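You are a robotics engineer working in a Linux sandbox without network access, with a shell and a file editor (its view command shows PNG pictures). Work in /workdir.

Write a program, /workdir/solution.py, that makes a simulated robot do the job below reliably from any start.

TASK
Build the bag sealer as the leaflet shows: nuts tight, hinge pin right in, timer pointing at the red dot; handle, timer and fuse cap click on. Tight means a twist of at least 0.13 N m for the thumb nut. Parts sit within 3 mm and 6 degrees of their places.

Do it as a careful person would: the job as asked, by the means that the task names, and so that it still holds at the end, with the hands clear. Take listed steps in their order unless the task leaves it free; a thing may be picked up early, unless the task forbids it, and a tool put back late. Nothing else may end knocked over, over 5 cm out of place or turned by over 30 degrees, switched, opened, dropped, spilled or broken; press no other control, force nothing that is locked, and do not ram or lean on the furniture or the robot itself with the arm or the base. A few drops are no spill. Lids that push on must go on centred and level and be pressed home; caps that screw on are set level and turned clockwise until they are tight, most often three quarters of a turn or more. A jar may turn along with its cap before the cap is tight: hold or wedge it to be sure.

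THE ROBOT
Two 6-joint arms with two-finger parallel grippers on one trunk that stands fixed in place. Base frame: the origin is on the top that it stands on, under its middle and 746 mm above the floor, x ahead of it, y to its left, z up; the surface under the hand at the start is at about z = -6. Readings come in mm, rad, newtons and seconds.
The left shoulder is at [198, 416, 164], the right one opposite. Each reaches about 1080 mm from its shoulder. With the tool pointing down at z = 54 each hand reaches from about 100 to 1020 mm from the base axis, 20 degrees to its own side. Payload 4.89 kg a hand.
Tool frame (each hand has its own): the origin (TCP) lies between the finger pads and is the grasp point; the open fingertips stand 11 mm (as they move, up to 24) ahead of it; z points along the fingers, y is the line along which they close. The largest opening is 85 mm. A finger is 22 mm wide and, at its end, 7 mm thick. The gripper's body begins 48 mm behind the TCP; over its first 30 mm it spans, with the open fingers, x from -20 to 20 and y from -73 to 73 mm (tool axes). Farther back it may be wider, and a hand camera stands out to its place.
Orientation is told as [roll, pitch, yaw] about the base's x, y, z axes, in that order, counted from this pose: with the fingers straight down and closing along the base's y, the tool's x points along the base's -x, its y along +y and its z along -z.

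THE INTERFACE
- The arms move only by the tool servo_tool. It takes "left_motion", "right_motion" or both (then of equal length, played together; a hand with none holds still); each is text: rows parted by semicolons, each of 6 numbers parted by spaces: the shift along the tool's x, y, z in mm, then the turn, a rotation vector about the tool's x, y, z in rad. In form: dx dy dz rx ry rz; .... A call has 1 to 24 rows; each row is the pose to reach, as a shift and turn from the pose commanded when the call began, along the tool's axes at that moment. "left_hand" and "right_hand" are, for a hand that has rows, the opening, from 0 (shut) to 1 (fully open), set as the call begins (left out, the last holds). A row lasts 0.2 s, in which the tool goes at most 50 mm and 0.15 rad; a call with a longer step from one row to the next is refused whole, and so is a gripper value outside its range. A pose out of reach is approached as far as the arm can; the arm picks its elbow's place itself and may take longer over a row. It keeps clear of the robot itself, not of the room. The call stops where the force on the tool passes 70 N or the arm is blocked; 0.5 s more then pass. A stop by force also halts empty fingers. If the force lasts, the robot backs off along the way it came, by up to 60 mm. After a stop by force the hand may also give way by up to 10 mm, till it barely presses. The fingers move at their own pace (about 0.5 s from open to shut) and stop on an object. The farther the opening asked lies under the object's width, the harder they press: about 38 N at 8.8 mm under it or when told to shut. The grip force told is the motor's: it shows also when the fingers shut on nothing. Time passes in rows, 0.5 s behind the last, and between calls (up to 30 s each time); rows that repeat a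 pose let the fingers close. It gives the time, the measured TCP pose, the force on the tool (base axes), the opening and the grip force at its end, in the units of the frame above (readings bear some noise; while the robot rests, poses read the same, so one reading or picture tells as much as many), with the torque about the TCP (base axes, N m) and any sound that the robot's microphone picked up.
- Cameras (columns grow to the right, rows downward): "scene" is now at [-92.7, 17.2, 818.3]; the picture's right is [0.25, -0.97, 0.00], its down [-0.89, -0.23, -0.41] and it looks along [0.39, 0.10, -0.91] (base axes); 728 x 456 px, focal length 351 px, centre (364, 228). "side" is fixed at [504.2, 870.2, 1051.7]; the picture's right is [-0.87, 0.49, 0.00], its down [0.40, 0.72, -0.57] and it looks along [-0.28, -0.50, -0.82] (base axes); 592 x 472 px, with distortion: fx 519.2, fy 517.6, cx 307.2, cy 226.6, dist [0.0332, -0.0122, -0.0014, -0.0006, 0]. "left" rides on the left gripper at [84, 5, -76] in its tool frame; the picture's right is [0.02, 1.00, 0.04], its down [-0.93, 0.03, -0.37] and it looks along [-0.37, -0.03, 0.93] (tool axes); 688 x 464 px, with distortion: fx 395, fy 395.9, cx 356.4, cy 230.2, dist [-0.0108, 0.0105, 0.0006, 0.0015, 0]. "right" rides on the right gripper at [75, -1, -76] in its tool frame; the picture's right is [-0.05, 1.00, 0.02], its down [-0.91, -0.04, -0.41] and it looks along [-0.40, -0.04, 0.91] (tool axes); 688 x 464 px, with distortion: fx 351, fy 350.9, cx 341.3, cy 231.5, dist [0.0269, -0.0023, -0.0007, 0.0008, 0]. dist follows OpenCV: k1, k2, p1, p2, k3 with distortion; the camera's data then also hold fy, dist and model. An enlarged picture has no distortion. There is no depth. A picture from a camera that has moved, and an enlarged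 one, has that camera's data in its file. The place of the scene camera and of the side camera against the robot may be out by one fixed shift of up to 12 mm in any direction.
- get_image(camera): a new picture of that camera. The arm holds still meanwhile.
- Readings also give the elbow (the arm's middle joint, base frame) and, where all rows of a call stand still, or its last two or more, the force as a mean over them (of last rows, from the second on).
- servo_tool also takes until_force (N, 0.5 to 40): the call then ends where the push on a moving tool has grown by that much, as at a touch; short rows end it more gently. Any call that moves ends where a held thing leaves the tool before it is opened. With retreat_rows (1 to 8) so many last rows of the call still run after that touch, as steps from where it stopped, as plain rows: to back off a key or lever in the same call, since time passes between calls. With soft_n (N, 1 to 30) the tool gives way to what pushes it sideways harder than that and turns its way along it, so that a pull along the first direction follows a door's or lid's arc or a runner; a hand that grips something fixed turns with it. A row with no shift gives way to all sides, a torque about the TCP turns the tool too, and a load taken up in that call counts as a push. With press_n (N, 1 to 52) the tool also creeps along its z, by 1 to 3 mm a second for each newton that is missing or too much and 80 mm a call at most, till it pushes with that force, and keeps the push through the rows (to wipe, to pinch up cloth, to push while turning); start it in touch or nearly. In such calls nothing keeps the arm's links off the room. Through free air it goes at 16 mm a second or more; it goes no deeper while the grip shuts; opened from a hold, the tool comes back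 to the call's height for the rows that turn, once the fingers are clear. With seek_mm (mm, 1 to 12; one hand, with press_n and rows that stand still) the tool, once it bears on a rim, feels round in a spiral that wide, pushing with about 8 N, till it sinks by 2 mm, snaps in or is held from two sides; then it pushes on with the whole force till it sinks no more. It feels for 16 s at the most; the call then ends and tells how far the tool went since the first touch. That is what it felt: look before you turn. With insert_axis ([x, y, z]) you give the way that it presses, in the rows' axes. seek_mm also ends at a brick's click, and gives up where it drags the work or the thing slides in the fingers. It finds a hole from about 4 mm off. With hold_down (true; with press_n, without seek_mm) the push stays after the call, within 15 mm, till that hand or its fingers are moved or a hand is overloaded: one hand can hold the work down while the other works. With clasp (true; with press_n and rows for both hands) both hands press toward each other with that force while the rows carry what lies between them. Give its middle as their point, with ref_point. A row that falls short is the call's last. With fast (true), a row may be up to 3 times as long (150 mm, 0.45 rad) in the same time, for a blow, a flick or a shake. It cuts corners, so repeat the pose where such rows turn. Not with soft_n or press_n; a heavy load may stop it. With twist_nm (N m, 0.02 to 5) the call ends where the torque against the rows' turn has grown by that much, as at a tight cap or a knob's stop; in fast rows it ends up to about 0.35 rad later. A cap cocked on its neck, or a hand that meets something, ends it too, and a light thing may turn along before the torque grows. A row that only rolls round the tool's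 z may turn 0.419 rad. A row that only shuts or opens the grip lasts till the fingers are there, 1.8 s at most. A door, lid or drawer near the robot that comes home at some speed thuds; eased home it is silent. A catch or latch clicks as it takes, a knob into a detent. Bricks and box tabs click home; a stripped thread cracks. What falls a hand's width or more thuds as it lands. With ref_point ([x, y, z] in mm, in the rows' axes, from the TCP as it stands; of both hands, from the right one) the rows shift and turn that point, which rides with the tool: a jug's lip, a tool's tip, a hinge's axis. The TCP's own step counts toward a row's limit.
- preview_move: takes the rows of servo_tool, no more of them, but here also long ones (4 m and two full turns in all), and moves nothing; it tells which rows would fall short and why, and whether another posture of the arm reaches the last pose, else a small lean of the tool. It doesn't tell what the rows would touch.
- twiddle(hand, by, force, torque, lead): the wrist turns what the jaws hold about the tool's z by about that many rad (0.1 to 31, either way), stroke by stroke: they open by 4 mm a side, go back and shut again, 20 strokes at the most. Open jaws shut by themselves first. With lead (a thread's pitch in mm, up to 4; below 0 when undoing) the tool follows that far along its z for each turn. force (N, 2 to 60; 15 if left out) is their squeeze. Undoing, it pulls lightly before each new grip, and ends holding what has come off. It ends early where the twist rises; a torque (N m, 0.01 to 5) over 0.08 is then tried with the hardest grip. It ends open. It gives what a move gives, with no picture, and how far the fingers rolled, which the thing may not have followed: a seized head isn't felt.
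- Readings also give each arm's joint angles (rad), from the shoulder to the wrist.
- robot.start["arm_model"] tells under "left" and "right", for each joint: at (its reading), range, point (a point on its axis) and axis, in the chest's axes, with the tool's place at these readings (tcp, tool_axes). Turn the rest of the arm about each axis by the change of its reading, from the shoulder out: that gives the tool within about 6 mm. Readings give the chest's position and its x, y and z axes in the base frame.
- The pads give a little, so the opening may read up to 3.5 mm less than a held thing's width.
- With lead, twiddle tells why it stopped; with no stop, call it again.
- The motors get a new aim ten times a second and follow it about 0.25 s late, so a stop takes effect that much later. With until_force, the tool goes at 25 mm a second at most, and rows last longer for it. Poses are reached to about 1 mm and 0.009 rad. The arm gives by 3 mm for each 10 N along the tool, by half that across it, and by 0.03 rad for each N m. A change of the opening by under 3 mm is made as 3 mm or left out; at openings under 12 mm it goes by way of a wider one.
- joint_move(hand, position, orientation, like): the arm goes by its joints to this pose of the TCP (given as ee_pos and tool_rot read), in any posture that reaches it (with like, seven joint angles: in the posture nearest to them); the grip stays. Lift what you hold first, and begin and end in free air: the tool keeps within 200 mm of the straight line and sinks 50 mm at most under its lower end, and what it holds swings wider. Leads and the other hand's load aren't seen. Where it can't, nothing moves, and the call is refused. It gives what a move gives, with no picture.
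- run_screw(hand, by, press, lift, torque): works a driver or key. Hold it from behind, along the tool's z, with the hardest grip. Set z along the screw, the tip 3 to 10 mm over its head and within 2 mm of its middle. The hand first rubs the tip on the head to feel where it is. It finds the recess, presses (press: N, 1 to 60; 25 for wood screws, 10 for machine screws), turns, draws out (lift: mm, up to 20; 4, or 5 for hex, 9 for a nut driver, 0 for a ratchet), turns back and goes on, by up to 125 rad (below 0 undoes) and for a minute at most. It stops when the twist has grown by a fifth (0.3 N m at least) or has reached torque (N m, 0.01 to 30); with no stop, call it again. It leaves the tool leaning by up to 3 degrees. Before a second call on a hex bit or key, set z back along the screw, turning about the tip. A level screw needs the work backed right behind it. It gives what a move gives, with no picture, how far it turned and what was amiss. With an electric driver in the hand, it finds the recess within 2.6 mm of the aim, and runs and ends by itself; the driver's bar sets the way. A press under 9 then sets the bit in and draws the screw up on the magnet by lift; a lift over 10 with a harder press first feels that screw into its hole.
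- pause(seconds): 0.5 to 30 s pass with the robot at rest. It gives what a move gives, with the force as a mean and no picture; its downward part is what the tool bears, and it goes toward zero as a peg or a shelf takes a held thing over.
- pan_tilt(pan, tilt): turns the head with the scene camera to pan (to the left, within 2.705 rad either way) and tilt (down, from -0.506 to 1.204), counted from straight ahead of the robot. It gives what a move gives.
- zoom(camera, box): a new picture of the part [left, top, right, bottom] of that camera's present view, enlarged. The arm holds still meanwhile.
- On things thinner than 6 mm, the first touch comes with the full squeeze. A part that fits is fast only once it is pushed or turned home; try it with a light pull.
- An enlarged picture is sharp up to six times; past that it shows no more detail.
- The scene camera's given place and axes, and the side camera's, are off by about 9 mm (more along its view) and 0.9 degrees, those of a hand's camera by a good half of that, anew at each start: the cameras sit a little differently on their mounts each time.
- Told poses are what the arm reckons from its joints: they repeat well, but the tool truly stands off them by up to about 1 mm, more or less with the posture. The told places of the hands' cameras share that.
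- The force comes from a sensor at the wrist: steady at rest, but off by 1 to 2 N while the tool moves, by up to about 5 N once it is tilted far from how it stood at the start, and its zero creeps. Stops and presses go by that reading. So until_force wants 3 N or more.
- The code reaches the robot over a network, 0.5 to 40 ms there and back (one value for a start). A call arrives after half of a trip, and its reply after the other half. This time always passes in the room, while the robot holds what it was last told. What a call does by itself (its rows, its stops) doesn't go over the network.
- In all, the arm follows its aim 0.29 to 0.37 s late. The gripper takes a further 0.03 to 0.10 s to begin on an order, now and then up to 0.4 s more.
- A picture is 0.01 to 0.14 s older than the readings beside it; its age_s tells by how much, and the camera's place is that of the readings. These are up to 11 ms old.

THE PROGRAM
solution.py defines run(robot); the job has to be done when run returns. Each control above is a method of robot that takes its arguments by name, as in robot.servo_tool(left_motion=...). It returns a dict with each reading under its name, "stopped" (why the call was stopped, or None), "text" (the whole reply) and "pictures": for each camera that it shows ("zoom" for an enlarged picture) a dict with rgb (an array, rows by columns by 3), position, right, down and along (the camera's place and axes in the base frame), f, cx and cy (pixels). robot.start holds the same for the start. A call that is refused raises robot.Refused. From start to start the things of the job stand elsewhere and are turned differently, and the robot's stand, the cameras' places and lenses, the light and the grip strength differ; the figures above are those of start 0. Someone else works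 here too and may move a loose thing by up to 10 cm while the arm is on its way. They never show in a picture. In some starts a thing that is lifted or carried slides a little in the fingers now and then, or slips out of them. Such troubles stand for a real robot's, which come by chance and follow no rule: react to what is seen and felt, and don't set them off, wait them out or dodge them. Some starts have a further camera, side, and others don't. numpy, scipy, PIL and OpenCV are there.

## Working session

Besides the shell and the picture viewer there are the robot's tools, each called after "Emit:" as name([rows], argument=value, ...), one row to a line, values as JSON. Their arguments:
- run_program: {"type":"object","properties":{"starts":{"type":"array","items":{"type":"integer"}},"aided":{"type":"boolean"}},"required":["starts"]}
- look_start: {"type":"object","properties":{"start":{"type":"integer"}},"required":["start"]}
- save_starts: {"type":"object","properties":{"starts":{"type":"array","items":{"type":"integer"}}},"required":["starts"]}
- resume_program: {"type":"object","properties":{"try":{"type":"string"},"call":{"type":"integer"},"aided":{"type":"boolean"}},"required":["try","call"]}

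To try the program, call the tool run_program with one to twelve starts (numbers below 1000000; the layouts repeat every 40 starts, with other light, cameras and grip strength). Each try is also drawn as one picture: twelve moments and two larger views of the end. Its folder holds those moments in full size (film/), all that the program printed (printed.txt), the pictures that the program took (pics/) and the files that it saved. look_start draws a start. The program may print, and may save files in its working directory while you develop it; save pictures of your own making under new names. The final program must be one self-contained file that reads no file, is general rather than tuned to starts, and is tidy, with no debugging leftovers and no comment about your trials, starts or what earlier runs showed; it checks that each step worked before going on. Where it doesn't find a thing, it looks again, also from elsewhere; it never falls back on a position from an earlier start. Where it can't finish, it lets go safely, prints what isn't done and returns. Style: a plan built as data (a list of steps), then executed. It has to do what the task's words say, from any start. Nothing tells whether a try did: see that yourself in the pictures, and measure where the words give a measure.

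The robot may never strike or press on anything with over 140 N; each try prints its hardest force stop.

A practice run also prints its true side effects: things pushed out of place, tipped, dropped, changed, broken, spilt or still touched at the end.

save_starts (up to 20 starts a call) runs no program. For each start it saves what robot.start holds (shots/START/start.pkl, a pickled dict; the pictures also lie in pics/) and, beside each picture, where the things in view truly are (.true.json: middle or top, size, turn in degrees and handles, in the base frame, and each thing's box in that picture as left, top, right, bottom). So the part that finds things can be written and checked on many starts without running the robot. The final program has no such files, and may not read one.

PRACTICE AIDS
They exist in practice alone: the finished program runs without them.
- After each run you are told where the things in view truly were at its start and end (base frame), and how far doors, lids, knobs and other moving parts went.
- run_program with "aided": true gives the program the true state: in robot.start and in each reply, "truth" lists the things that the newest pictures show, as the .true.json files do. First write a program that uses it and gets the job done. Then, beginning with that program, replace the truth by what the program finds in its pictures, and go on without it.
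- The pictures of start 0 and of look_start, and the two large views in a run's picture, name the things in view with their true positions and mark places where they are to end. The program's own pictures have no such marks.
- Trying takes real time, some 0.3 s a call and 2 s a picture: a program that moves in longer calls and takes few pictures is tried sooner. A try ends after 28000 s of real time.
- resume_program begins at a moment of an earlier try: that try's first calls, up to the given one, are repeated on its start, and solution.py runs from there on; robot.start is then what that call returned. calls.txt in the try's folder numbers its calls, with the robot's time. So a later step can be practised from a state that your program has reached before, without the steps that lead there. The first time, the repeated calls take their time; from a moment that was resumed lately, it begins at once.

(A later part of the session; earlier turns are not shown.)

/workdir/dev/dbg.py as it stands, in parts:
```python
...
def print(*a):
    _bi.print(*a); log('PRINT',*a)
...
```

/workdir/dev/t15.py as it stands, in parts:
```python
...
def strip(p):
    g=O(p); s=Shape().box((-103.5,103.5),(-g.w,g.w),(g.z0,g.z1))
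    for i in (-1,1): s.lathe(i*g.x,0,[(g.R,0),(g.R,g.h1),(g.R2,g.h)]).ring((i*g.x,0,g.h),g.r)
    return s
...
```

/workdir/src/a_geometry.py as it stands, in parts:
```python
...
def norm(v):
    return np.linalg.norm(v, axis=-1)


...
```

View /workdir/runs/025_start473/film.png

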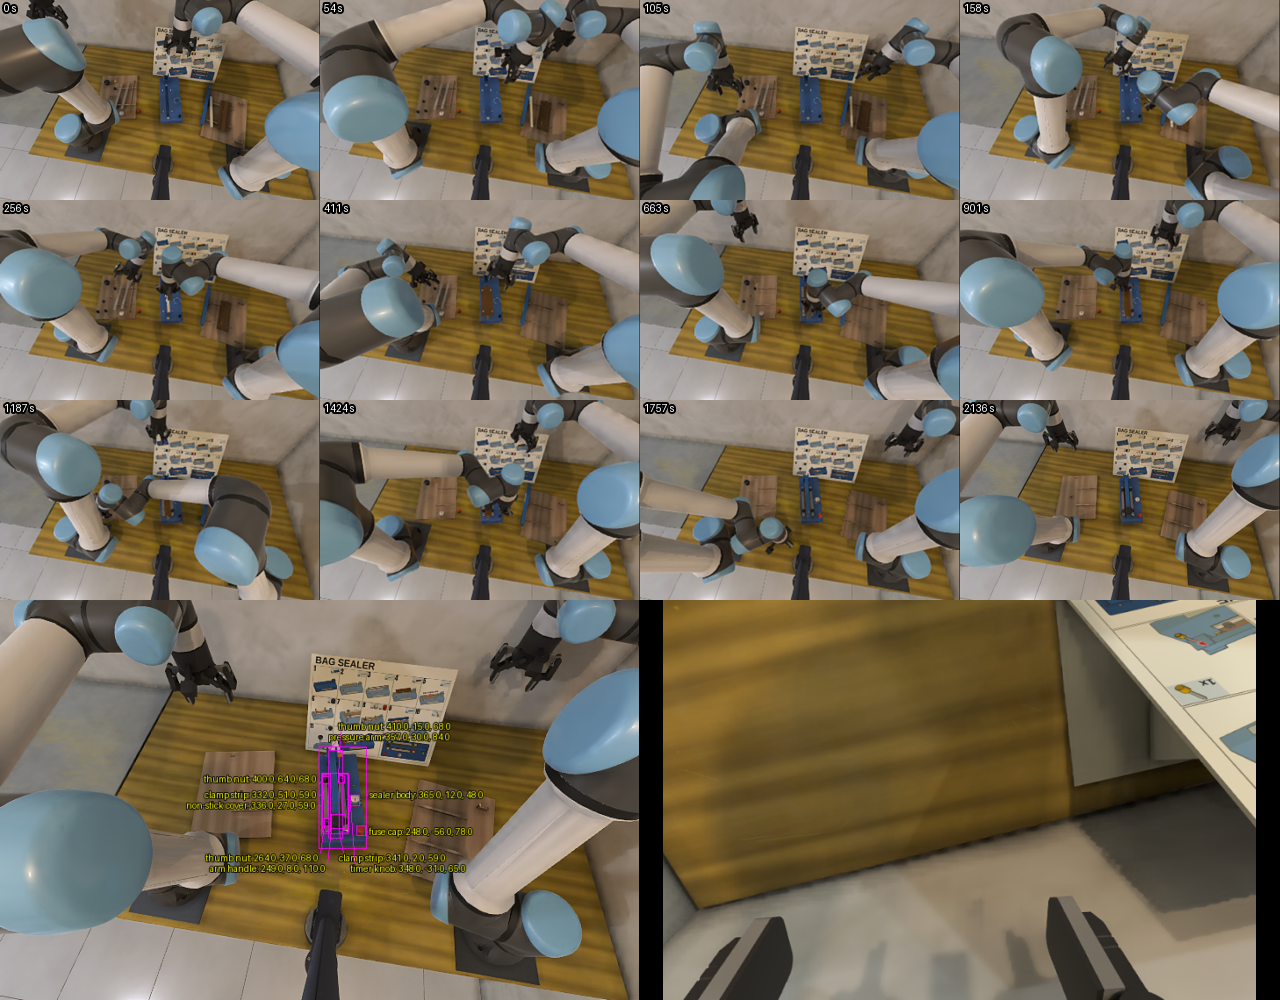

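```bash
cd /workdir/dev; cat > chk.py <<'EOF'
import sys, numpy as np
N='bar strip cover clamp clamp fuse arm pin nut nut nut nut cap knob handle'.split()
# middles relative to the body's middle, in model units
REF=dict(bar=[(-24,20,5.5)],strip=[(-24,20,14)],cover=[(-24,20,10.5)],clamp=[(-24,-5,11),(-24,45,11)],fuse=[(-127,-44,22.7)],arm=[(-4.5,20,36.3)],pin=[(125,15,35)],
  nut=[(x,y,20) for x in(-95,47) for y in(-5,45)],cap=[(-127,-44,30.5)],knob=[(-24,-39,16.5)],handle=[(-116,20,62.5)])
for line in sys.stdin:
    if not line.strip(): continue
    v=list(map(float,line.split())); s=int(v[0]); P=np.reshape(v[1:],(-1,4)); b=P[0]; a=np.radians(b[3])
    R=np.array([[np.cos(a),np.sin(a),0],[-np.sin(a),np.cos(a),0],[0,0,1]]); L=(P[1:,:3]-b[:3])@R.T
    sc=(L[7,0]-L[12,0])/252
    E=np.array([min((l-sc*np.array(r) for r in REF[n]),key=np.linalg.norm) for n,l in zip(N,L)])
    d=np.linalg.norm(E,axis=1); w=d.argmax()
    ya={n:abs((y-b[3]+p/2)%p-p/2) for n,y in zip(N,P[1:,3]) for p in [dict(bar=180,strip=180,cover=180,clamp=180,arm=360,knob=360,pin=360).get(n)] if p}
    print(s,'scale %.3f'%sc,'worst %.1f'%d[w],N[w],E[w].round(1),'| max dz %.1f'%abs(E[:,2]).max(),'pin out %.1f'%-E[7,1],'| yaw',max(ya.values()),max(ya,key=ya.get))
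EOF
cat > e25.txt <<'EOF'
469 245 -70 49 -139 276 -68 54 -139 275 -68 62 41 275 -69 59 41 291 -86 60 -139 260 -51 60 41 310 42 71 -170 261 -81 84 -139 165 -158 83 -139 310 -6 68 7 341 -42 68 135 241 -130 68 110 209 -94 68 -170 309 42 78 -41 238 -26 65 -139 341 -12 109 -164
470 309 102 48 156 323 76 54 156 323 76 62 -24 323 75 58 -24 313 54 59 -24 332 97 59 -24 436 91 70 -6 306 83 83 156 196 137 82 156 253 81 67 9 373 27 67 -139 393 70 67 102 272 124 67 12 436 91 77 -125 345 126 64 156 402 42 108 -87
486 343 -104 42 -146 374 -106 47 -146 374 -107 55 34 374 -107 52 34 388 -127 52 34 360 -86 52 -146 423 2 64 -35 358 -118 78 -146 249 -184 76 -146 330 -166 61 159 445 -89 61 -43 418 -48 61 129 303 -125 61 -178 423 2 72 13 342 -58 58 -145 448 -58 103 -119
488 352 -51 50 168 373 -75 56 -12 373 -76 64 -12 373 -75 61 -11 368 -101 61 168 378 -51 61 -12 486 -34 73 45 354 -72 86 168 230 -41 85 169 446 -65 70 -10 436 -114 70 -133 300 -86 70 -4 310 -38 70 -151 485 -34 81 64 384 -18 67 170 461 -95 112 -136
497 287 -5 48 -46 285 25 53 133 285 25 61 -46 285 25 58 134 302 41 58 134 268 9 58 133 176 53 69 30 298 11 82 -46 377 -79 81 -47 347 -6 66 -120 313 -39 66 158 223 56 66 -31 257 88 66 -82 175 53 76 94 245 -13 63 -47 227 85 106 -86
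471 264 -164 44 107 253 -193 49 107 253 -192 57 -73 253 -192 54 107 230 -199 54 -73 275 -185 54 107 339 -267 65 29 248 -175 78 108 216 -57 77 107 295 -248 63 2 255 -122 63 -88 210 -136 63 150 250 -262 63 20 339 -267 73 167 306 -176 59 108 279 -274 103 135
472 264 -125 49 71 238 -142 55 -109 238 -141 63 -109 237 -142 59 71 215 -134 60 71 260 -150 60 -109 265 -256 71 172 244 -123 85 71 288 -7 83 71 237 -70 68 76 282 -86 68 -36 239 -214 68 53 193 -198 68 -106 264 -256 79 87 292 -160 65 71 210 -225 110 -130
473 365 12 48 11 337 26 54 11 337 26 62 11 336 27 59 11 332 51 59 -169 341 2 59 11 249 -56 71 -178 357 30 84 12 483 50 83 12 273 -11 68 -147 264 37 68 134 400 64 68 -19 410 15 68 51 248 -56 78 -71 348 -31 65 12 249 8 110 87
474 327 -221 48 -9 306 -198 54 171 306 -198 62 -9 306 -198 58 -9 309 -174 59 -9 302 -222 59 171 197 -243 71 -99 326 -200 84 -9 448 -225 82 -10 234 -211 68 126 242 -163 68 97 377 -184 68 56 369 -232 68 123 197 -244 78 5 297 -254 64 -9 220 -183 109 -7
475 297 -107 42 -178 322 -125 47 -178 322 -125 55 2 322 -126 52 2 322 -150 52 -178 320 -101 52 -178 419 -61 64 49 303 -126 77 -179 179 -125 76 -179 388 -99 61 73 254 -103 61 -149 255 -151 61 -148 389 -147 61 -177 418 -61 71 10 320 -69 58 -179 409 -124 102 106
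476 335 -20 45 -166 362 -32 50 -166 361 -32 58 -166 361 -33 55 13 367 -55 55 13 356 -10 55 -166 440 47 66 3 344 -37 79 -166 227 -60 78 -166 293 -25 64 120 304 -70 64 135 419 5 64 134 430 -40 64 15 440 47 73 75 348 20 60 -166 443 -13 103 -20
477 239 59 43 136 243 28 49 136 243 28 57 136 243 27 54 -44 225 10 54 136 260 45 54 136 358 3 65 169 229 41 79 136 143 132 78 136 309 -2 63 11 211 93 63 -11 177 58 63 -24 275 -37 63 -94 358 3 73 -140 283 69 59 136 306 -34 104 -77
478 323 -182 46 -29 311 -153 52 151 311 -153 60 151 311 -152 56 -29 323 -131 57 -29 299 -174 57 151 192 -159 68 -108 329 -162 82 -29 436 -228 81 -29 239 -141 66 -29 359 -208 66 169 383 -165 66 -88 263 -98 66 4 192 -159 77 132 283 -204 62 -29 234 -109 108 80
479 378 -110 46 44 348 -113 52 44 348 -112 60 -136 348 -113 56 44 331 -95 57 44 365 -130 57 -136 320 -225 68 132 362 -99 81 44 452 -18 80 44 317 -176 65 175 283 -142 65 -99 379 -49 65 -2 412 -83 65 118 320 -224 75 165 387 -153 62 44 287 -172 106 -20
EOF
python3 chk.py < e25.txt
cd ../runs; for d in 024_* 025_*; do echo $d torque $(grep -c "torque asked" $d/log.txt) clicks $(grep -ci "click" $d/log.txt) thud $(grep -ci "thud" $d/log.txt) crack $(grep -ci crack $d/log.txt) refused $(grep -c REFUSED $d/log.txt) $(grep "FUSE HIGH" $d/log.txt) $(tail -1 $d/log.txt); done
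```

```text
469 scale 0.952 worst 2.4 nut [-2.4 -0.2 -0. ] | max dz 0.7 pin out 0.3 | yaw 0.0 bar
470 scale 0.944 worst 2.1 handle [ 0.2 -1.9  1. ] | max dz 1.0 pin out 0.2 | yaw 0.0 bar
486 scale 0.985 worst 1.8 handle [ 1.5  0.9 -0.6] | max dz 0.8 pin out 1.0 | yaw 1.0 knob
488 scale 0.984 worst 2.9 fuse [-2.6 -1.2  0.7] | max dz 1.0 pin out -0.8 | yaw 2.0 knob
497 scale 0.934 worst 2.0 handle [ 1.9  0.7 -0.4] | max dz 0.7 pin out 0.7 | yaw 1.0 bar
471 scale 0.940 worst 2.0 nut [-1.6  1.2  0.2] | max dz 0.5 pin out -0.5 | yaw 1.0 arm
472 scale 0.965 worst 2.7 nut [-2.6  0.5 -0.3] | max dz 1.0 pin out -1.2 | yaw 0.0 bar
473 scale 0.996 worst 2.6 nut [-2.5 -0.4  0.1] | max dz 0.6 pin out 0.1 | yaw 1.0 arm
474 scale 0.972 worst 2.6 nut [-2.5  0.6  0.6] | max dz 0.9 pin out -0.4 | yaw 1.0 pin
475 scale 0.957 worst 2.3 nut [-2.1 -0.7 -0.1] | max dz 0.5 pin out 0.5 | yaw 1.0 arm
476 scale 0.923 worst 1.7 nut [-1.4 -0.7  0.5] | max dz 0.7 pin out 1.2 | yaw 1.0 cover
477 scale 0.969 worst 2.2 cover [-1.8  0.9  0.8] | max dz 1.1 pin out 0.4 | yaw 0.0 bar
478 scale 0.980 worst 2.0 nut [-1.9 -0.4  0.4] | max dz 1.1 pin out 0.1 | yaw 0.0 bar
479 scale 0.945 worst 1.9 fuse [-1.6 -0.9  0.6] | max dz 1.0 pin out -0.6 | yaw 0.0 bar
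024_start469 torque 8 clicks 0 thud 0 crack 0 refused 0 real time 4858.845 cpu 196.404 MB 345.708
024_start470 torque 8 clicks 0 thud 0 crack 0 refused 0 real time 5552.491 cpu 282.497 MB 345.788
025_start471 torque 8 clicks 0 thud 0 crack 0 refused 0 real time 4090.196 cpu 210.742 MB 346.008
025_start472 torque 8 clicks 0 thud 0 crack 0 refused 0 real time 4403.564 cpu 209.14 MB 346.116
025_start473 torque 8 clicks 0 thud 0 crack 0 refused 0 real time 5210.419 cpu 219.958 MB 346.116
025_start474 torque 8 clicks 0 thud 0 crack 0 refused 0 real time 4700.028 cpu 208.775 MB 346.236
025_start475 torque 8 clicks 0 thud 0 crack 0 refused 0 real time 4576.987 cpu 209.145 MB 346.012
025_start476 torque 8 clicks 0 thud 0 crack 0 refused 0 real time 3904.729 cpu 193.885 MB 346.048
025_start477 torque 8 clicks 0 thud 0 crack 0 refused 0 real time 5337.324 cpu 275.754 MB 346.184
025_start478 torque 8 clicks 0 thud 0 crack 0 refused 0 real time 4170.347 cpu 181.369 MB 345.576
025_start479 torque 8 clicks 0 thud 0 crack 0 refused 0 real time 4230.166 cpu 255.579 MB 346.02
025_start486 torque 8 clicks 0 thud 0 crack 0 refused 0 real time 4245.689 cpu 200.222 MB 345.9
025_start488 torque 8 clicks 0 thud 0 crack 0 refused 0 real time 4094.05 cpu 183.648 MB 346.092
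025_start497 torque 8 clicks 0 thud 0 crack 0 refused 0 real time 4294.289 cpu 221.271 MB 345.924
```

```bash
cd /workdir; grep -n "clicks" src/*.py | head; cd runs; grep -ho "sound[^|]*\|heard[^|]*\|microphone[^|]*" 025_*/log.txt 024_*/log.txt | sed 's/[0-9.]\+/N/g' | sort | uniq -c | sort -rn | head; grep -h "PRESS 60" 025_*/log.txt | head -50 | tr '\n' ';'; echo; grep -n "=======\|PRINT" 025_start473/log.txt
```

```text
src/f_rig.py:37:        self.clicks = 0
src/f_rig.py:55:            self.clicks += heard.count("snap") + heard.count("click") - heard.count("pop")
src/k_fit.py:171:        rig.bear(hand, -axis, step.push, lambda: rig.clicks > 0 or height() < short + 1)
src/k_fit.py:172:        log("PUSHED", height(), rig.clicks)  # DEV
src/l_secure.py:36:    log("PRESS", force, borne, rig.clicks)  # DEV
src/l_secure.py:98:    """Press the part on till it clicks."""
src/l_secure.py:101:    if rig.clicks <= 0 or high > 1.5:
src/l_secure.py:104:        press(bench, part, top, 60, lambda height: rig.clicks > 0 and height < 1.2)
src/l_secure.py:106:    if rig.clicks <= 0 or high > 2:
src/y_plan.py:83:    bench.rig.clicks = 0
     42 heard: snap
PRESS 60 -0.017 1;PRESS 60 1.093 1;PRESS 60 -0.28 1;PRESS 60 -0.237 1;PRESS 60 0.576 1;PRESS 60 -0.258 1;PRESS 60 0.637 1;PRESS 60 -0.541 1;PRESS 60 0.562 1;PRESS 60 -0.222 1;PRESS 60 -0.23 1;PRESS 60 0.921 1;PRESS 60 0.037 1;PRESS 60 -0.568 1;PRESS 60 0.656 1;PRESS 60 -0.139 1;PRESS 60 -0.359 1;PRESS 60 0.759 1;PRESS 60 -0.123 1;PRESS 60 0.69 1;PRESS 60 -0.677 1;PRESS 60 0.226 1;PRESS 60 0.856 1;PRESS 60 -0.208 1;PRESS 60 -0.089 1;PRESS 60 0.552 1;PRESS 60 -0.291 1;PRESS 60 -0.221 1;PRESS 60 1.55 1;PRESS 60 0.546 1;PRESS 60 -0.004 1;PRESS 60 0.289 1;PRESS 60 0.929 1;
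229:======= 0 insulating bar t 237.1 call 147 real 468
288:======= 1 heating strip t 272.3 call 190 real 539
345:======= 2 non-stick cover t 312.0 call 231 real 614
438:======= 3 clamp strip t 399.9 call 301 real 857
500:======= 4 clamp strip t 444.1 call 346 real 938
563:======= 5 thumb nut t 481.3 call 393 real 1010
650:======= 6 thumb nut t 712.0 call 450 real 1897
667:PRINT thumb nut: the fingers met something beside it
748:======= 7 thumb nut t 950.6 call 516 real 2511
822:======= 8 thumb nut t 1176.6 call 565 real 3186
903:======= 9 ceramic fuse t 1398.3 call 619 real 3805
983:======= 10 fuse cap t 1477.5 call 677 real 3968
992:PRINT fuse cap: it is no longer where it was seen
1068:======= 11 timer knob t 1546.2 call 733 real 4092
1141:======= 12 pressure arm t 1612.9 call 785 real 4232
1205:======= 13 hinge pin t 1661.7 call 829 real 4314
1230:PRINT hinge pin: it has swung in the fingers
1243:PRINT hinge pin: it has swung in the fingers
1266:PRINT hinge pin: it bears 23 mm short of its seat
1281:PRINT hinge pin: it is no longer where it was seen
1359:PRINT hinge pin: it has swung in the fingers
1383:PRINT hinge pin: it bears 24 mm short of its seat
1411:PRINT hinge pin: it bears 24 mm short of its seat
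1429:PRINT hinge pin: it is no longer where it was seen
1513:======= 14 arm handle t 2037.7 call 1029 real 4979
1603:PRINT The bag sealer is built.
```

```bash
cd /workdir; cat src/k_fit.py src/j_grasp.py
```

```text
# ---------------------------------------------------------------- watching the work with both cameras

def watch(bench, hand, kind, pose, poses):
    """Put the other hand's camera where it sees the part at this pose from another side than the working hand's."""
    rig, watcher = bench.rig, OTHER[hand]
    needed, foci = rig.sweep(hand, [rig.pose(hand), *poses]), apply(pose, kind.foci)
    points = (foci[:, None] + circle(3 * EZ, EZ, 9, 6)[0]).reshape(-1, 3)
    blinds, bulk = [(finger_shape(rig.gap(hand), 0), poses[0]), (bench.shape, bench.body)], rig.bulk(hand, joints_for(hand, poses[0]))
    centre, own_eye = foci.mean(0), place_of(poses[0] @ rig.mount(hand))
    options = []
    for view in [rig.pose(watcher)] + [rig.aimed(watcher, centre, distance, yaw, pitch) for distance in (230, 300, 400)
                                       for yaw in np.arange(16) * PI / 8 for pitch in (-0.3, -0.55, -0.75)]:
        joints, eye = joints_for(watcher, view), place_of(view @ rig.mount(watcher))
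        if joints is not None:
            seen = rig.frames(watcher, view, points) & in_sight(eye, points, blinds + [(finger_shape(FULL_GAP, 4), view)], bulk)
            spread = norm(np.cross(*unit(np.array([eye - centre, own_eye - centre]) @ pose[:3, :3] * (kind.round, 1, 1))))
            effort = np.abs(joints - rig.joints(watcher)).max()
            cost = norm(eye - centre) / 1500 + 0.04 * effort + 0.05 * (effort > 0.02) + 0.4 * max(joints[0] - 0.55, 0)
            options.append((seen.mean() ** 1.5 * min(spread, 0.85) - cost, view))
    for _, view in sorted(options, key=lambda option: -option[0]):
        if rig.ease(watcher, [view]) > 12 and ball_gap(rig.balls(watcher, joints_for(watcher, view)), needed) > 32:
            clear, way, _ = rig.route(watcher, view, needed, 15)
            if clear >= 0:
                rig.follow(watcher, way, FULL_GAP, settle=1)
                return
    rig.make_way(watcher, needed)


def both_views(bench, hand, part):
    """Close-ups of a part on or over the body by both cameras, which the body itself brings into agreement."""
    rig, views = bench.rig, []
    bench.body[2, 3] = bench.height
    for eye, slack in ((OTHER[hand], (3, 3, 1, 0.002, 0.002, 0.008)), (hand, (0.6, 0.6, 0.25, 0, 0, 0.0007))):
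        if not rig.frames(eye, rig.pose(eye), apply(bench.pose(part), [part.kind.shape.middle, *part.kind.foci])).any():
            continue
        own = close_ups(bench, eye, part.kind, bench.pose(part), 12) + [rig.look(eye, bench.on_body(LANDMARKS), 30)]
        fit = fit_edges(bench.shape, bench.body, own, slack, (3, 1.5, 0.8, 0.5, 0.35), 1.0, bench.things()[1:])
        log("  body", eye, fit.score, fit.count, offset(bench.body, fit.pose) * (1, 1, 1, 57, 57, 57))  # DEV
        if fit.score < (0.45 if fit.count > 500 else 0.33) and fit.count > 100:
            bench.body = find_body(bench, OTHER[hand])
            bench.refresh()
            raise Trouble("the body no longer stands where it stood")
        if eye == hand:
            bench.body = fit.pose
        else:
            moved, play = offset(bench.body, fit.pose) * (1, 1, 0, 0, 0, 1), np.array([0.8, 0.8, 0, 0, 0, 0.0025])
            bench.body = nudged(bench.body, moved - np.clip(moved, -play, play))
        for view in own:
            view.pose = bench.body @ inverse(fit.pose) @ view.pose
        views += own
    return views


def follow_base(bench, base, views):
    """Note how the fitted part that is to take another has shifted within its play."""
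    pose = bench.pose(base)
    fit = fit_edges(base.kind.shape, pose, views, (1, 2, 1, 0, 0.004, 0.008), (3, 1.5, 0.8, 0.5, 0.35), 1.0,
                    bench.things(but=base), pose[:3, :3])
    log("  base", fit.score, fit.count, offset(pose, fit.pose) * (1, 1, 1, 57, 57, 57))  # DEV
    if fit.score > 0.45:
        bench.put(base, fit.pose)


def measure(bench, part, step, guesses=()):
    """See where the part is, in the fingers or on the body: near where it was or a guess has it. Tells whether it shows."""
    kind, views = part.kind, both_views(bench, part.hand, part)
    if step.on:
        follow_base(bench, bench.base(step), views)
    pose, tool, blinds = bench.pose(part), bench.rig.pose(part.hand), bench.things(but=part)
    fit = fit_held(kind, [pose, *guesses], tool, views, blinds)
    if kind.round and views and norm(views[0].eye - views[-1].eye) < 20:      # one camera alone does not tell the distance
        ray = unit(apply(pose, kind.shape.middle) - views[0].eye)
        fit.pose = shift(*-(offset(pose, fit.pose)[:3] @ ray) * ray) @ fit.pose
    axes = tool[:3, :3]  # DEV
    log("  part", fit.score, fit.weakest, fit.count, np.r_[offset(pose, fit.pose)[:3] @ axes, 57 * offset(pose, fit.pose)[3:] @ axes], fit.sag)  # DEV
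    if fit.score > 0.35:
        part.sag = fit.sag
        bench.put(part, oriented(kind, fit.pose, views, blinds))
    return fit.score > 0.35


def nearest_twin(kind, pose):
    return max(kind.twins, key=lambda twin: np.trace(inverse(twin) @ pose))


def misfit(bench, part, step):
    """How the part stands off its seat: how far sideways and how high at the worst of its foci, and by what turn."""
    local = inverse(bench.seat(step)) @ bench.pose(part)
    twin = nearest_twin(part.kind, local)
    shifts = apply(local, sagged(part.kind.foci, part.sag)) - apply(twin, part.kind.foci)
    angles = turn_of(local @ inverse(twin)) * (1, 1, not part.kind.spins)
    log("  misfit", shifts.ravel(), np.degrees(angles))  # DEV
    return norm(shifts[:, :2]).max(), shifts[:, 2].max(), angles


def inspect(bench, part, step, proud=1.3):
    """Look how a part that has been let go sits; if it seems askew or more than so much proud, look anew from elsewhere."""
    rig, seat, pose = bench.rig, bench.seat(step), bench.pose(part)
    middle = apply(pose, part.kind.shape.middle)
    over = (middle - apply(seat, part.kind.shape.middle)) @ seat[:3, 2]
    guesses = [seat @ nearest_twin(part.kind, inverse(seat) @ pose)]
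    guesses += [shift(*-sunk * seat[:3, 2]) @ pose for sunk in np.arange(over - 4, 2, -4)]
    if part.hand and rig.gap(part.hand) > 5 and norm(place_of(rig.pose(part.hand)) - middle) < 100 and (
            measure(bench, part, step, guesses)):
        aside, high, angles = misfit(bench, part, step)
        if aside < 2 and high < proud and norm(angles) < 0.06:
            return aside, high, angles
    part.hand = look_down(bench, middle, 200 if part.kind.round else 260)
    watch(bench, part.hand, part.kind, pose, [rig.pose(part.hand)])
    if not measure(bench, part, step, [pose, *guesses]):
        bench.forget(part)
        raise Trouble("it does not show where it should be")
    return misfit(bench, part, step)


# ---------------------------------------------------------------- setting a part in

FINE, FINE_ROUND = (0.22, 0.22, 0.6, 0.003, 0.003, 0.0018), (0.25, 0.25, 0.35, 0.006, 0.006, 0.006)
OVER_ALL = 112.0        # a height that clears all of the body


def set_in(bench, part, step, twin):
    """Carry the held part to its seat, line it up by sight, lower it till it bears or the fingers must stop, and let go."""
    rig, hand, kind = bench.rig, part.carrier, part.kind
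    part.hand = hand

    def seated(height):
        return bench.seat(step) @ shift(z=height) @ twin

    def tool(height):
        return seated(height) @ inverse(part.local)

    def height():
        return (place_of(rig.pose(hand)) - place_of(tool(0))) @ axis

    def lower(goal):
        return rig.push(hand, (goal - height()) * axis, 5) if height() > goal + 0.7 else 0.0

    def sight():
        expected = tool(0)
        if not measure(bench, part, step):
            raise Trouble("it does not show in the fingers")
        if norm(offset(expected, tool(0))[3:]) > 0.12:
            raise Trouble("it has swung in the fingers")

    entry, axis = step.entry * bench.scale, bench.seat(step)[:3, 2]
    hover = entry + step.margin
    rig.travel(hand, raised(tool(hover), max(bench.on_body(OVER_ALL * EZ)[2] - seated(hover)[2, 3], 20)), then=[tool(0)], settle=0)
    watch(bench, hand, kind, seated(hover), [tool(hover), tool(0), raised(tool(0), 70)])
    sight()
    rig.move(hand, tool(hover + max(part.sag, 0)), stride=12, settle=1)
    sight()
    short = seating(bench, step, hand, part.local, rig.gap(hand), twins=[twin])[2]
    if short is None:
        raise Trouble("it has slid in the fingers")
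    short, hover = np.clip(short - 1, 0, step.safe * bench.scale), hover + max(part.sag, 0)
    rig.land(hand, tool(hover), place_of(seated(hover)), FINE_ROUND if kind.round else FINE)
    if kind.shape.limp:
        lower(entry + part.sag - 2)
        rig.wiggle(hand, -2 * axis)
    if lower(short) > 2.5 and height() > step.bears + 2.5:
        log("STUCK", step.name, height())  # DEV
        rig.wiggle(hand, -1.2 * axis)
        if lower(short) > 2.5 and height() > step.bears + 2.5:
            stuck = height()
            if rig.push(hand, 5 * axis, 9, 1.0) < 2:       # else it is caught, as a nut by its thread
                rig.move(hand, tool(hover + 2), stride=8)
                raise Trouble(f"it bears {stuck:.0f} mm short of its seat")
    log("SET IN", step.name, "short", short, "height", height())  # DEV
    if step.push:
        rig.bear(hand, -axis, step.push, lambda: rig.clicks > 0 or height() < short + 1)
        log("PUSHED", height(), rig.clicks)  # DEV
    if step.slide:
        rig.push(hand, step.slide * bench.body[:3, 0], 4, 1.2)
    let_go(bench, part, "body")


def deliver(bench, part, step):
    """Seat the held part; if its grip does not allow that or has failed twice, pass it on or lay it down."""
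    rig, hand = bench.rig, part.carrier
    part.tries += 1
    if part.tries <= 3:
        twin = seating(bench, step, hand, part.local, rig.gap(hand))[1]
        if twin is not None:
            return set_in(bench, part, step, twin)
        places = [place for place in EXCHANGES if rig.dice.random() * part.tries < 1]
        _, pose, choice = handing(bench, step, hand, part.local, rig.gap(hand), places=places)
        log("handing", None if pose is None else (place_of(pose), yaw_of(pose), choice.cost))  # DEV
        if choice:
            giving = pose @ inverse(part.local)
            rig.travel(hand, giving, then=[giving @ shift(z=-70)])
            return pick(bench, part, choice)
    set_down(bench, part, step)
# ---------------------------------------------------------------- choosing a grasp

MOST_LEAN, LEVEL_LEAN = 1.15, 1.7       # of the tool: at work, and in free air


def load_of(kind, hold):
    balls = kind.shape.balls()
    return np.c_[apply(hold, balls[:, :3]), balls[:, 3]]


def posture_cost(rig, hand, poses, load=None, most_lean=MOST_LEAN):
    """How awkward it is for the arm to go through these poses; the first is the one that it works in."""
    ease = rig.ease(hand, poses, load) if lean(poses[0]) < most_lean else -1
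    if ease < 4:
        return np.inf
    joints = joints_for(hand, poses[0])
    strain = 8 * max(0.9 - joints[2], joints[2] - 2.4, 0) + 60 * max(joints[0] - 0.95, 0) + 0.4 * joints[5] ** 2
    return 5 * lean(poses[0]) + 0.2 * max(35 - ease, 0) + 0.5 * max(12 - ease, 0) + strain


def crowding_cost(clear):
    return np.inf if clear < -1.5 else max(4 - clear, 0) + 12 * max(1 - clear, 0)


def seating(bench, step, hand, hold, width, limit=np.inf, twins=None):
    """The best way to bring the part to its seat in this hold: (cost, twin, how far short of it to let go)."""
    kind, seat = bench.kinds[step.name], bench.seat(step)
    things = [(bench.shape, bench.body)] + [(p.kind.shape, bench.pose(p)) for p in bench.parts if p.carrier == "body"]
    fingers = np.vstack([hand_points(round(width)), hand_points(opened(width, 6))])
    best, most = (limit, None, None), step.safe * bench.scale + 2.5 * (bench.held(hand) is not None)
    for twin in twins or kind.twins:
        goal, short = seat @ twin @ inverse(hold), 0.0
        while lean(goal) < step.lean and short < most and 5 * lean(goal) + 0.4 * short < best[0]:
            clear = clearance(apply(shift(*short * seat[:3, 2]) @ goal, fingers), things, 2)
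            if clear >= 1:
                hover = raised(shift(*(step.entry + step.margin) * seat[:3, 2]) @ goal, 45)
                cost = posture_cost(bench.rig, hand, [goal, hover], load_of(kind, hold)) + 0.4 * short + 2 - clear
                best = min(best, (cost, twin, short), key=lambda way: way[0])
                break
            short += 1.3 - clear
    return best


EXCHANGES = [level((x, y, z), yaw) for z in (170, 250) for x in (330, 250, 410) for y in (0, 120, -120)
             for yaw in np.arange(12) * PI / 6]


def handing(bench, step, hand, hold, width, limit=np.inf, places=EXCHANGES):
    """The best way to pass a long part to the other hand for seating: (cost, the part's pose then, that hand's choice)."""
    rig, kind, taker, own = bench.rig, bench.kinds[step.name], OTHER[hand], inverse(hold)
    best, load = (limit, None, None), load_of(kind, hold)
    for grasp in kind.grasps:
        apart, other, alike = grasp.pose[0, 3] - own[0, 3], inverse(grasp.pose), grasp.pose[:3, 2] @ own[:3, 2]
        square = max(abs(grasp.pose[0, 2]), abs(own[0, 2]), alike) < 0.2
        if kind.round or not square or grasp.pose[0, 0] * apart < 50 or own[0, 0] * apart > 0:
            continue
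        onward = grasp.cost + seating(bench, step, taker, other, grasp.width, best[0])[0]
        tilts = [swung(shift(*-kind.shape.middle), np.zeros(3), grasp.pose[:3, 2] + own[:3, 2] + side * EY, -EZ)
                 for side in ((0.3, -0.3) if alike < -0.9 else (0,))]
        for pose in (place @ tilt for tilt in tilts for place in places):
            giving, taking = pose @ own, pose @ grasp.pose
            if onward + 8.5 < best[0] and mirrored(hand, giving)[1, 2] > 0:
                cost = onward + posture_cost(rig, hand, [giving, giving @ shift(z=-70)], load, LEVEL_LEAN)
                if cost + 4 < best[0]:
                    cost += posture_cost(rig, taker, [taking, taking @ shift(z=-70)], None, LEVEL_LEAN)
                    links = [rig.sweep(side, [tool])[:sum(LINK_BALLS)] for side, tool in ((hand, giving), (taker, taking))]
                    if cost < best[0] and ball_gap(*links) > 30:
                        best = cost, pose, Choice(cost, taker, other, grasp.width, opened(grasp.width, 12))
    return best


def bare_places(bench, kind):
    """Level poses on the table that are well away from the body, the boards and the robot's feet, the handiest first."""
    rig = bench.rig
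    leaflet = np.c_[apply(rig.leaflet, [(90, y, 0) for y in (-140, 0, 140)]), np.full(3, 110)]
    taken = np.vstack([*bench.boards, rig.clutter, leaflet, MAST[0]] + [(*ARM_FOOT * (1, side, 0), 110) for side in (-1, 1)])
    points = apply(rig.table, plan_grid((-660, -130), (-560, 561), 40, 0)).reshape(-1, 3)
    places = []
    for yaw in np.arange(12) * PI / 6:
        covered = points[:, None] + np.linspace(-1, 1, 5)[:, None] * kind.shape.corners[:, 0].max() * heading(yaw)
        room = (norm(covered[:, :, None, :2] - taken[:, :2]) - taken[:, 3]).min((1, 2))
        costs = np.maximum(90 - room, 0) + 0.12 * norm(points - place_of(bench.body)) + 8 * rig.dice.random(len(points))
        places += [(costs[index], level(points[index], yaw)) for index in np.argsort(costs)[:15] if room[index] > 12]
    return [place for _, place in sorted(places, key=lambda place: place[0])]


def layings(kind, hold):
    """The ways to lay a held part down, best upright if it stands well: (cost, its pose on a level place)."""
    side, (width, _, height) = unit(-hold[2, :3] * (kind.round, 1, 0) + 1e-6 * EY), np.ptp(kind.shape.corners, axis=0)
    upright, ways = 80 * (height > 3 * width), []
    for cost, up in ((upright, EZ), (25, side), (upright if kind.twins[-1][2, 2] < 0 else 70, -EZ)):
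        pose = inverse(frame(kind.shape.middle, np.roll(up, 1) if kind.round else EX, up))
        pose = raised(pose, -apply(pose, kind.shape.corners)[:, 2].min())
        tool = pose @ inverse(hold)
        if lean(tool) < MOST_LEAN and apply(tool, CAMERA_FRONT)[:, 2].min() > -6:
            ways.append((cost + 5 * lean(tool), pose))
    return sorted(ways, key=lambda way: way[0]) or [(np.inf, pose)]


def takings(bench, part):
    """The ways to close the fingers on a loose part, cheapest first: (cost, grasp, the part in the tool's frame)."""
    pose, kind = bench.pose(part), part.kind
    floor = apply(pose, kind.shape.corners)[:, 2].min()
    floor -= 0.2 if kind.round or floor < bench.height + 12.5 else 5
    spins = [turn(np.arctan2(pose[2, 1], pose[2, 0]) * EZ) @ spin for spin in SPINS] if kind.round else [np.eye(4)]
    ways = []
    for grasp, spin in itertools.product(kind.grasps, spins):
        goal = pose @ spin @ grasp.pose
        if goal[2, 2] < -np.cos(MOST_LEAN) and abs(goal[2, 1]) < 0.3 and (
                apply(goal, hand_points(round(grasp.width)))[:, 2].min() > floor + 1):
            tried = sum((goal[:3, 1] @ other[:3, 1]) ** 2 * np.exp(-norm(offset(goal, other)[:3]) / 8) for other in part.shunned)
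            ways.append((grasp.cost + 5 * lean(goal) + 12 * tried, grasp, inverse(spin @ grasp.pose)))
    return sorted(ways, key=lambda way: way[0])


@dataclass
class Choice:
    cost: float
    hand: str = None
    hold: np.ndarray = None     # the part in the tool's frame
    width: float = 0.0
    opening: int = 0


def finger_room(goal, width, things, ledges):
    """The cost of getting the fingers round a part among these things, and the opening to come with."""
    options = []
    for opening, cost in ((opened(width, 9), 0), (opened(width, 5), 2)):
        points = apply(goal, np.vstack([hand_points(round(width)), hand_points(opening), hand_points(opening) - 18 * EZ]))
        options.append((cost + crowding_cost(clearance(points, things)) + min(crowding_cost(clearance(points, ledges)), 30), opening))
    return min(options)


def choose(bench, part, onward):
    """The best hand and grasp for a loose part; onward(hand, hold, width, limit) is the cost of what is to follow."""
    def posture(hand, goal):
        return posture_cost(bench.rig, hand, [goal, goal @ shift(z=-55), raised(goal, 90)]) - 5 * lean(goal)

    best, things, sequels, postures = Choice(500.0), bench.things(but=part), {}, {}
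    for (cost, grasp, hold), hand in itertools.product(takings(bench, part), HANDS):
        goal, limit = bench.pose(part) @ inverse(hold), best.cost - cost - 0.5
        if limit < 1.5:
            break
        alike = hand, *np.rint(20 * goal[:3, :3]).ravel(), *np.rint(place_of(goal) / 12)
        if alike not in postures:
            postures[alike] = posture(hand, goal)
        if postures[alike] + sequels.get((hand, grasp), 0) > limit:
            continue
        later = sequels.get((hand, grasp)) or onward(hand, hold, grasp.width, limit)[0]
        sequels[hand, grasp] = later if part.kind.spins else 0
        if postures[alike] + later < limit:
            crowding, opening = finger_room(goal, grasp.width, things, bench.ledges)
            if postures[alike] + later + crowding < limit:
                choice = Choice(cost + posture(hand, goal) + later + crowding, hand, hold, grasp.width, opening)
                best = min(best, choice, key=lambda choice: choice.cost)
    return best


# ---------------------------------------------------------------- taking a part

def pick(bench, part, choice):
    """Look at the part closely from two sides, take it from the table or from the other hand, and lift it."""
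    rig, hand, kind, pose, giver = bench.rig, choice.hand, part.kind, bench.pose(part), part.carrier
    goal, middle = pose @ inverse(choice.hold), apply(pose, part.kind.shape.middle)
    near, avoid = goal @ shift(z=-55), rig.balls(giver) if giver in HANDS else FAR_AWAY
    asides = [turned_about(goal @ shift(-15, 0, -back), middle, angle * goal[:3, axis])
              for axis, angle in ((0, 0.5), (0, -0.5), (0, 0.28), (0, -0.28), (1, 0.4), (1, -0.4), (0, 0)) for back in (100, 60)]
    aside = next((aside for aside in asides if rig.ease(hand, [aside, near]) > 10 and rig.route(hand, aside, avoid)[0] >= 0
                  and clearance(apply(aside, hand_points(60)), bench.things(), 8) >= 8), near)
    try:
        rig.travel(hand, aside, 60, then=[near, goal], alone=giver in HANDS)
    except Trouble:
        part.shunned.append(goal)
        raise
    views = close_ups(bench, hand, kind, pose, 10)
    rig.move(hand, near, settle=1)
    latest, blinds = close_ups(bench, hand, kind, pose, 8), bench.things(but=part)
    if giver in HANDS:
        fit = fit_held(kind, [pose], rig.pose(giver), views + latest, blinds)
    else:
        fit = fit_part(kind, pose, views + latest, blinds, sag=part.sag)
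    log("pick fit", backing(kind, fit, latest, blinds), fit.score, fit.weakest, fit.count, offset(pose, fit.pose) * (1, 1, 1, 57, 57, 57), "z", fit.pose[2, 3] - bench.height, "sag", fit.sag)  # DEV
    if fit.score < 0.45 or backing(kind, fit, latest, blinds) < 0.38:
        if giver not in HANDS:
            bench.forget(part)
        raise Trouble("it is no longer where it was seen")
    part.sag = fit.sag
    bench.put(part, oriented(kind, fit.pose, views + latest, blinds))
    if norm(offset(pose, bench.pose(part)) * (1, 1, 1, 25, 25, 25)) > 5:
        raise Trouble("it lies otherwise than it seemed")
    goal = bench.pose(part) @ inverse(choice.hold)
    over = tip_depth(choice.width) - apply(choice.hold, kind.shape.corners)[:, 2].min() + 3
    part.shunned.append(goal)
    rig.move(hand, goal @ shift(z=-over), choice.opening)
    rig.land(hand, goal @ shift(z=-over), apply(goal, (0, 0, 20)), (0.4, 0.4, 0.35, 0.004, 0.004, 0.004))
    if rig.push(hand, over * goal[:3, 2], 4.5, 4.0) > 1.3:
        rig.move(hand, near)
        raise Trouble("the fingers met something beside it")
    if over < 8:
        rig.push(hand, 2 * goal[:3, 2], 3.5, 1.0)       # so flat a part is taken with the fingertips on its support
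    gap = rig.grip(hand, choice.width - kind.squeeze)
    if not -4.5 < gap - choice.width < 2.0:
        rig.release(hand)
        if gap < 1 and giver not in HANDS and len(part.shunned) > 1:
            bench.forget(part)
        raise Trouble(f"the fingers closed to {gap:.1f} mm, not to {choice.width:.1f}")
    bench.put(part, bench.pose(part), hand)
    part.tries = 0
    if giver in HANDS:
        rig.release(giver, 70)
    if not rig.lift(hand):
        let_go(bench, part)
        if middle[2] > bench.height + DECK:
            bench.forget(part)
        raise Trouble("it does not come up")


def let_go(bench, part, carrier="table"):
    hand = part.carrier
    bench.put(part, bench.pose(part), carrier)
    bench.rig.release(hand)


def set_down(bench, part, step=None):
    """Lay the held part on a bare place of the table, if possible so that it can be taken from there for the step."""
    rig, hand, kind = bench.rig, part.carrier, part.kind

    def handy(pose):
        tool = pose @ inverse(part.local)
        return posture_cost(rig, hand, [tool, raised(tool, 90), tool @ shift(z=-40)], rig.loads[hand]) < most

    for (_, lying), most in itertools.product(layings(kind, part.local), (15, 40)):
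        poses = list(itertools.islice(filter(handy, (place @ lying for place in bare_places(bench, kind))), 40))
        if poses:
            break
    else:
        raise Trouble(f"there is no place to set the {kind.name} down")
    pose = next((pose for pose in poses[::2] if step is None
                 or choose(bench, Part(kind, pose), partial(seating, bench, step)).cost < 70), poses[0])
    log("handing down", place_of(pose), pose[:3, 2])  # DEV
    rig.travel(hand, raised(pose, 30) @ inverse(part.local), then=[pose @ inverse(part.local)])
    rig.push(hand, -36 * EZ, 4, 2.0)
    rig.move(hand, raised(rig.pose(hand), 1.2))
    let_go(bench, part)


def lying_over(bench, part):
    """Another loose part that lies across this one, if there is any."""
    outline = apply(bench.pose(part), part.kind.shape.skeleton)
    above = np.vstack([outline + height * EZ for height in (6, 14, 22, 30)])
    return next((other for other in bench.parts if other is not part and other.carrier == "table"
                 and clearance(above, [(other.kind.shape, bench.pose(other))]) < -1), None)


def fetch(bench, part, step):
    """Pick the part up: so that it can be seated, else passed on, else laid down in a better way."""
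    upper = lying_over(bench, part)
    purposes = [] if upper else [partial(seating, bench, step), partial(handing, bench, step)]
    part = upper or part
    for onward in purposes + [lambda hand, hold, *_: layings(part.kind, hold)[0]]:
        choice = choose(bench, part, onward)
        log("choice", part.kind.name, choice.cost, choice.hand, choice.opening, None if choice.hold is None else (apply(inverse(choice.hold), (0, 0, tip_depth(choice.width))), choice.hold[2, :3]))  # DEV
        if choice.hand:
            pick(bench, part, choice)
            return set_down(bench, part) if upper else None
    raise Trouble(f"neither hand can get at the {part.kind.name}")
```

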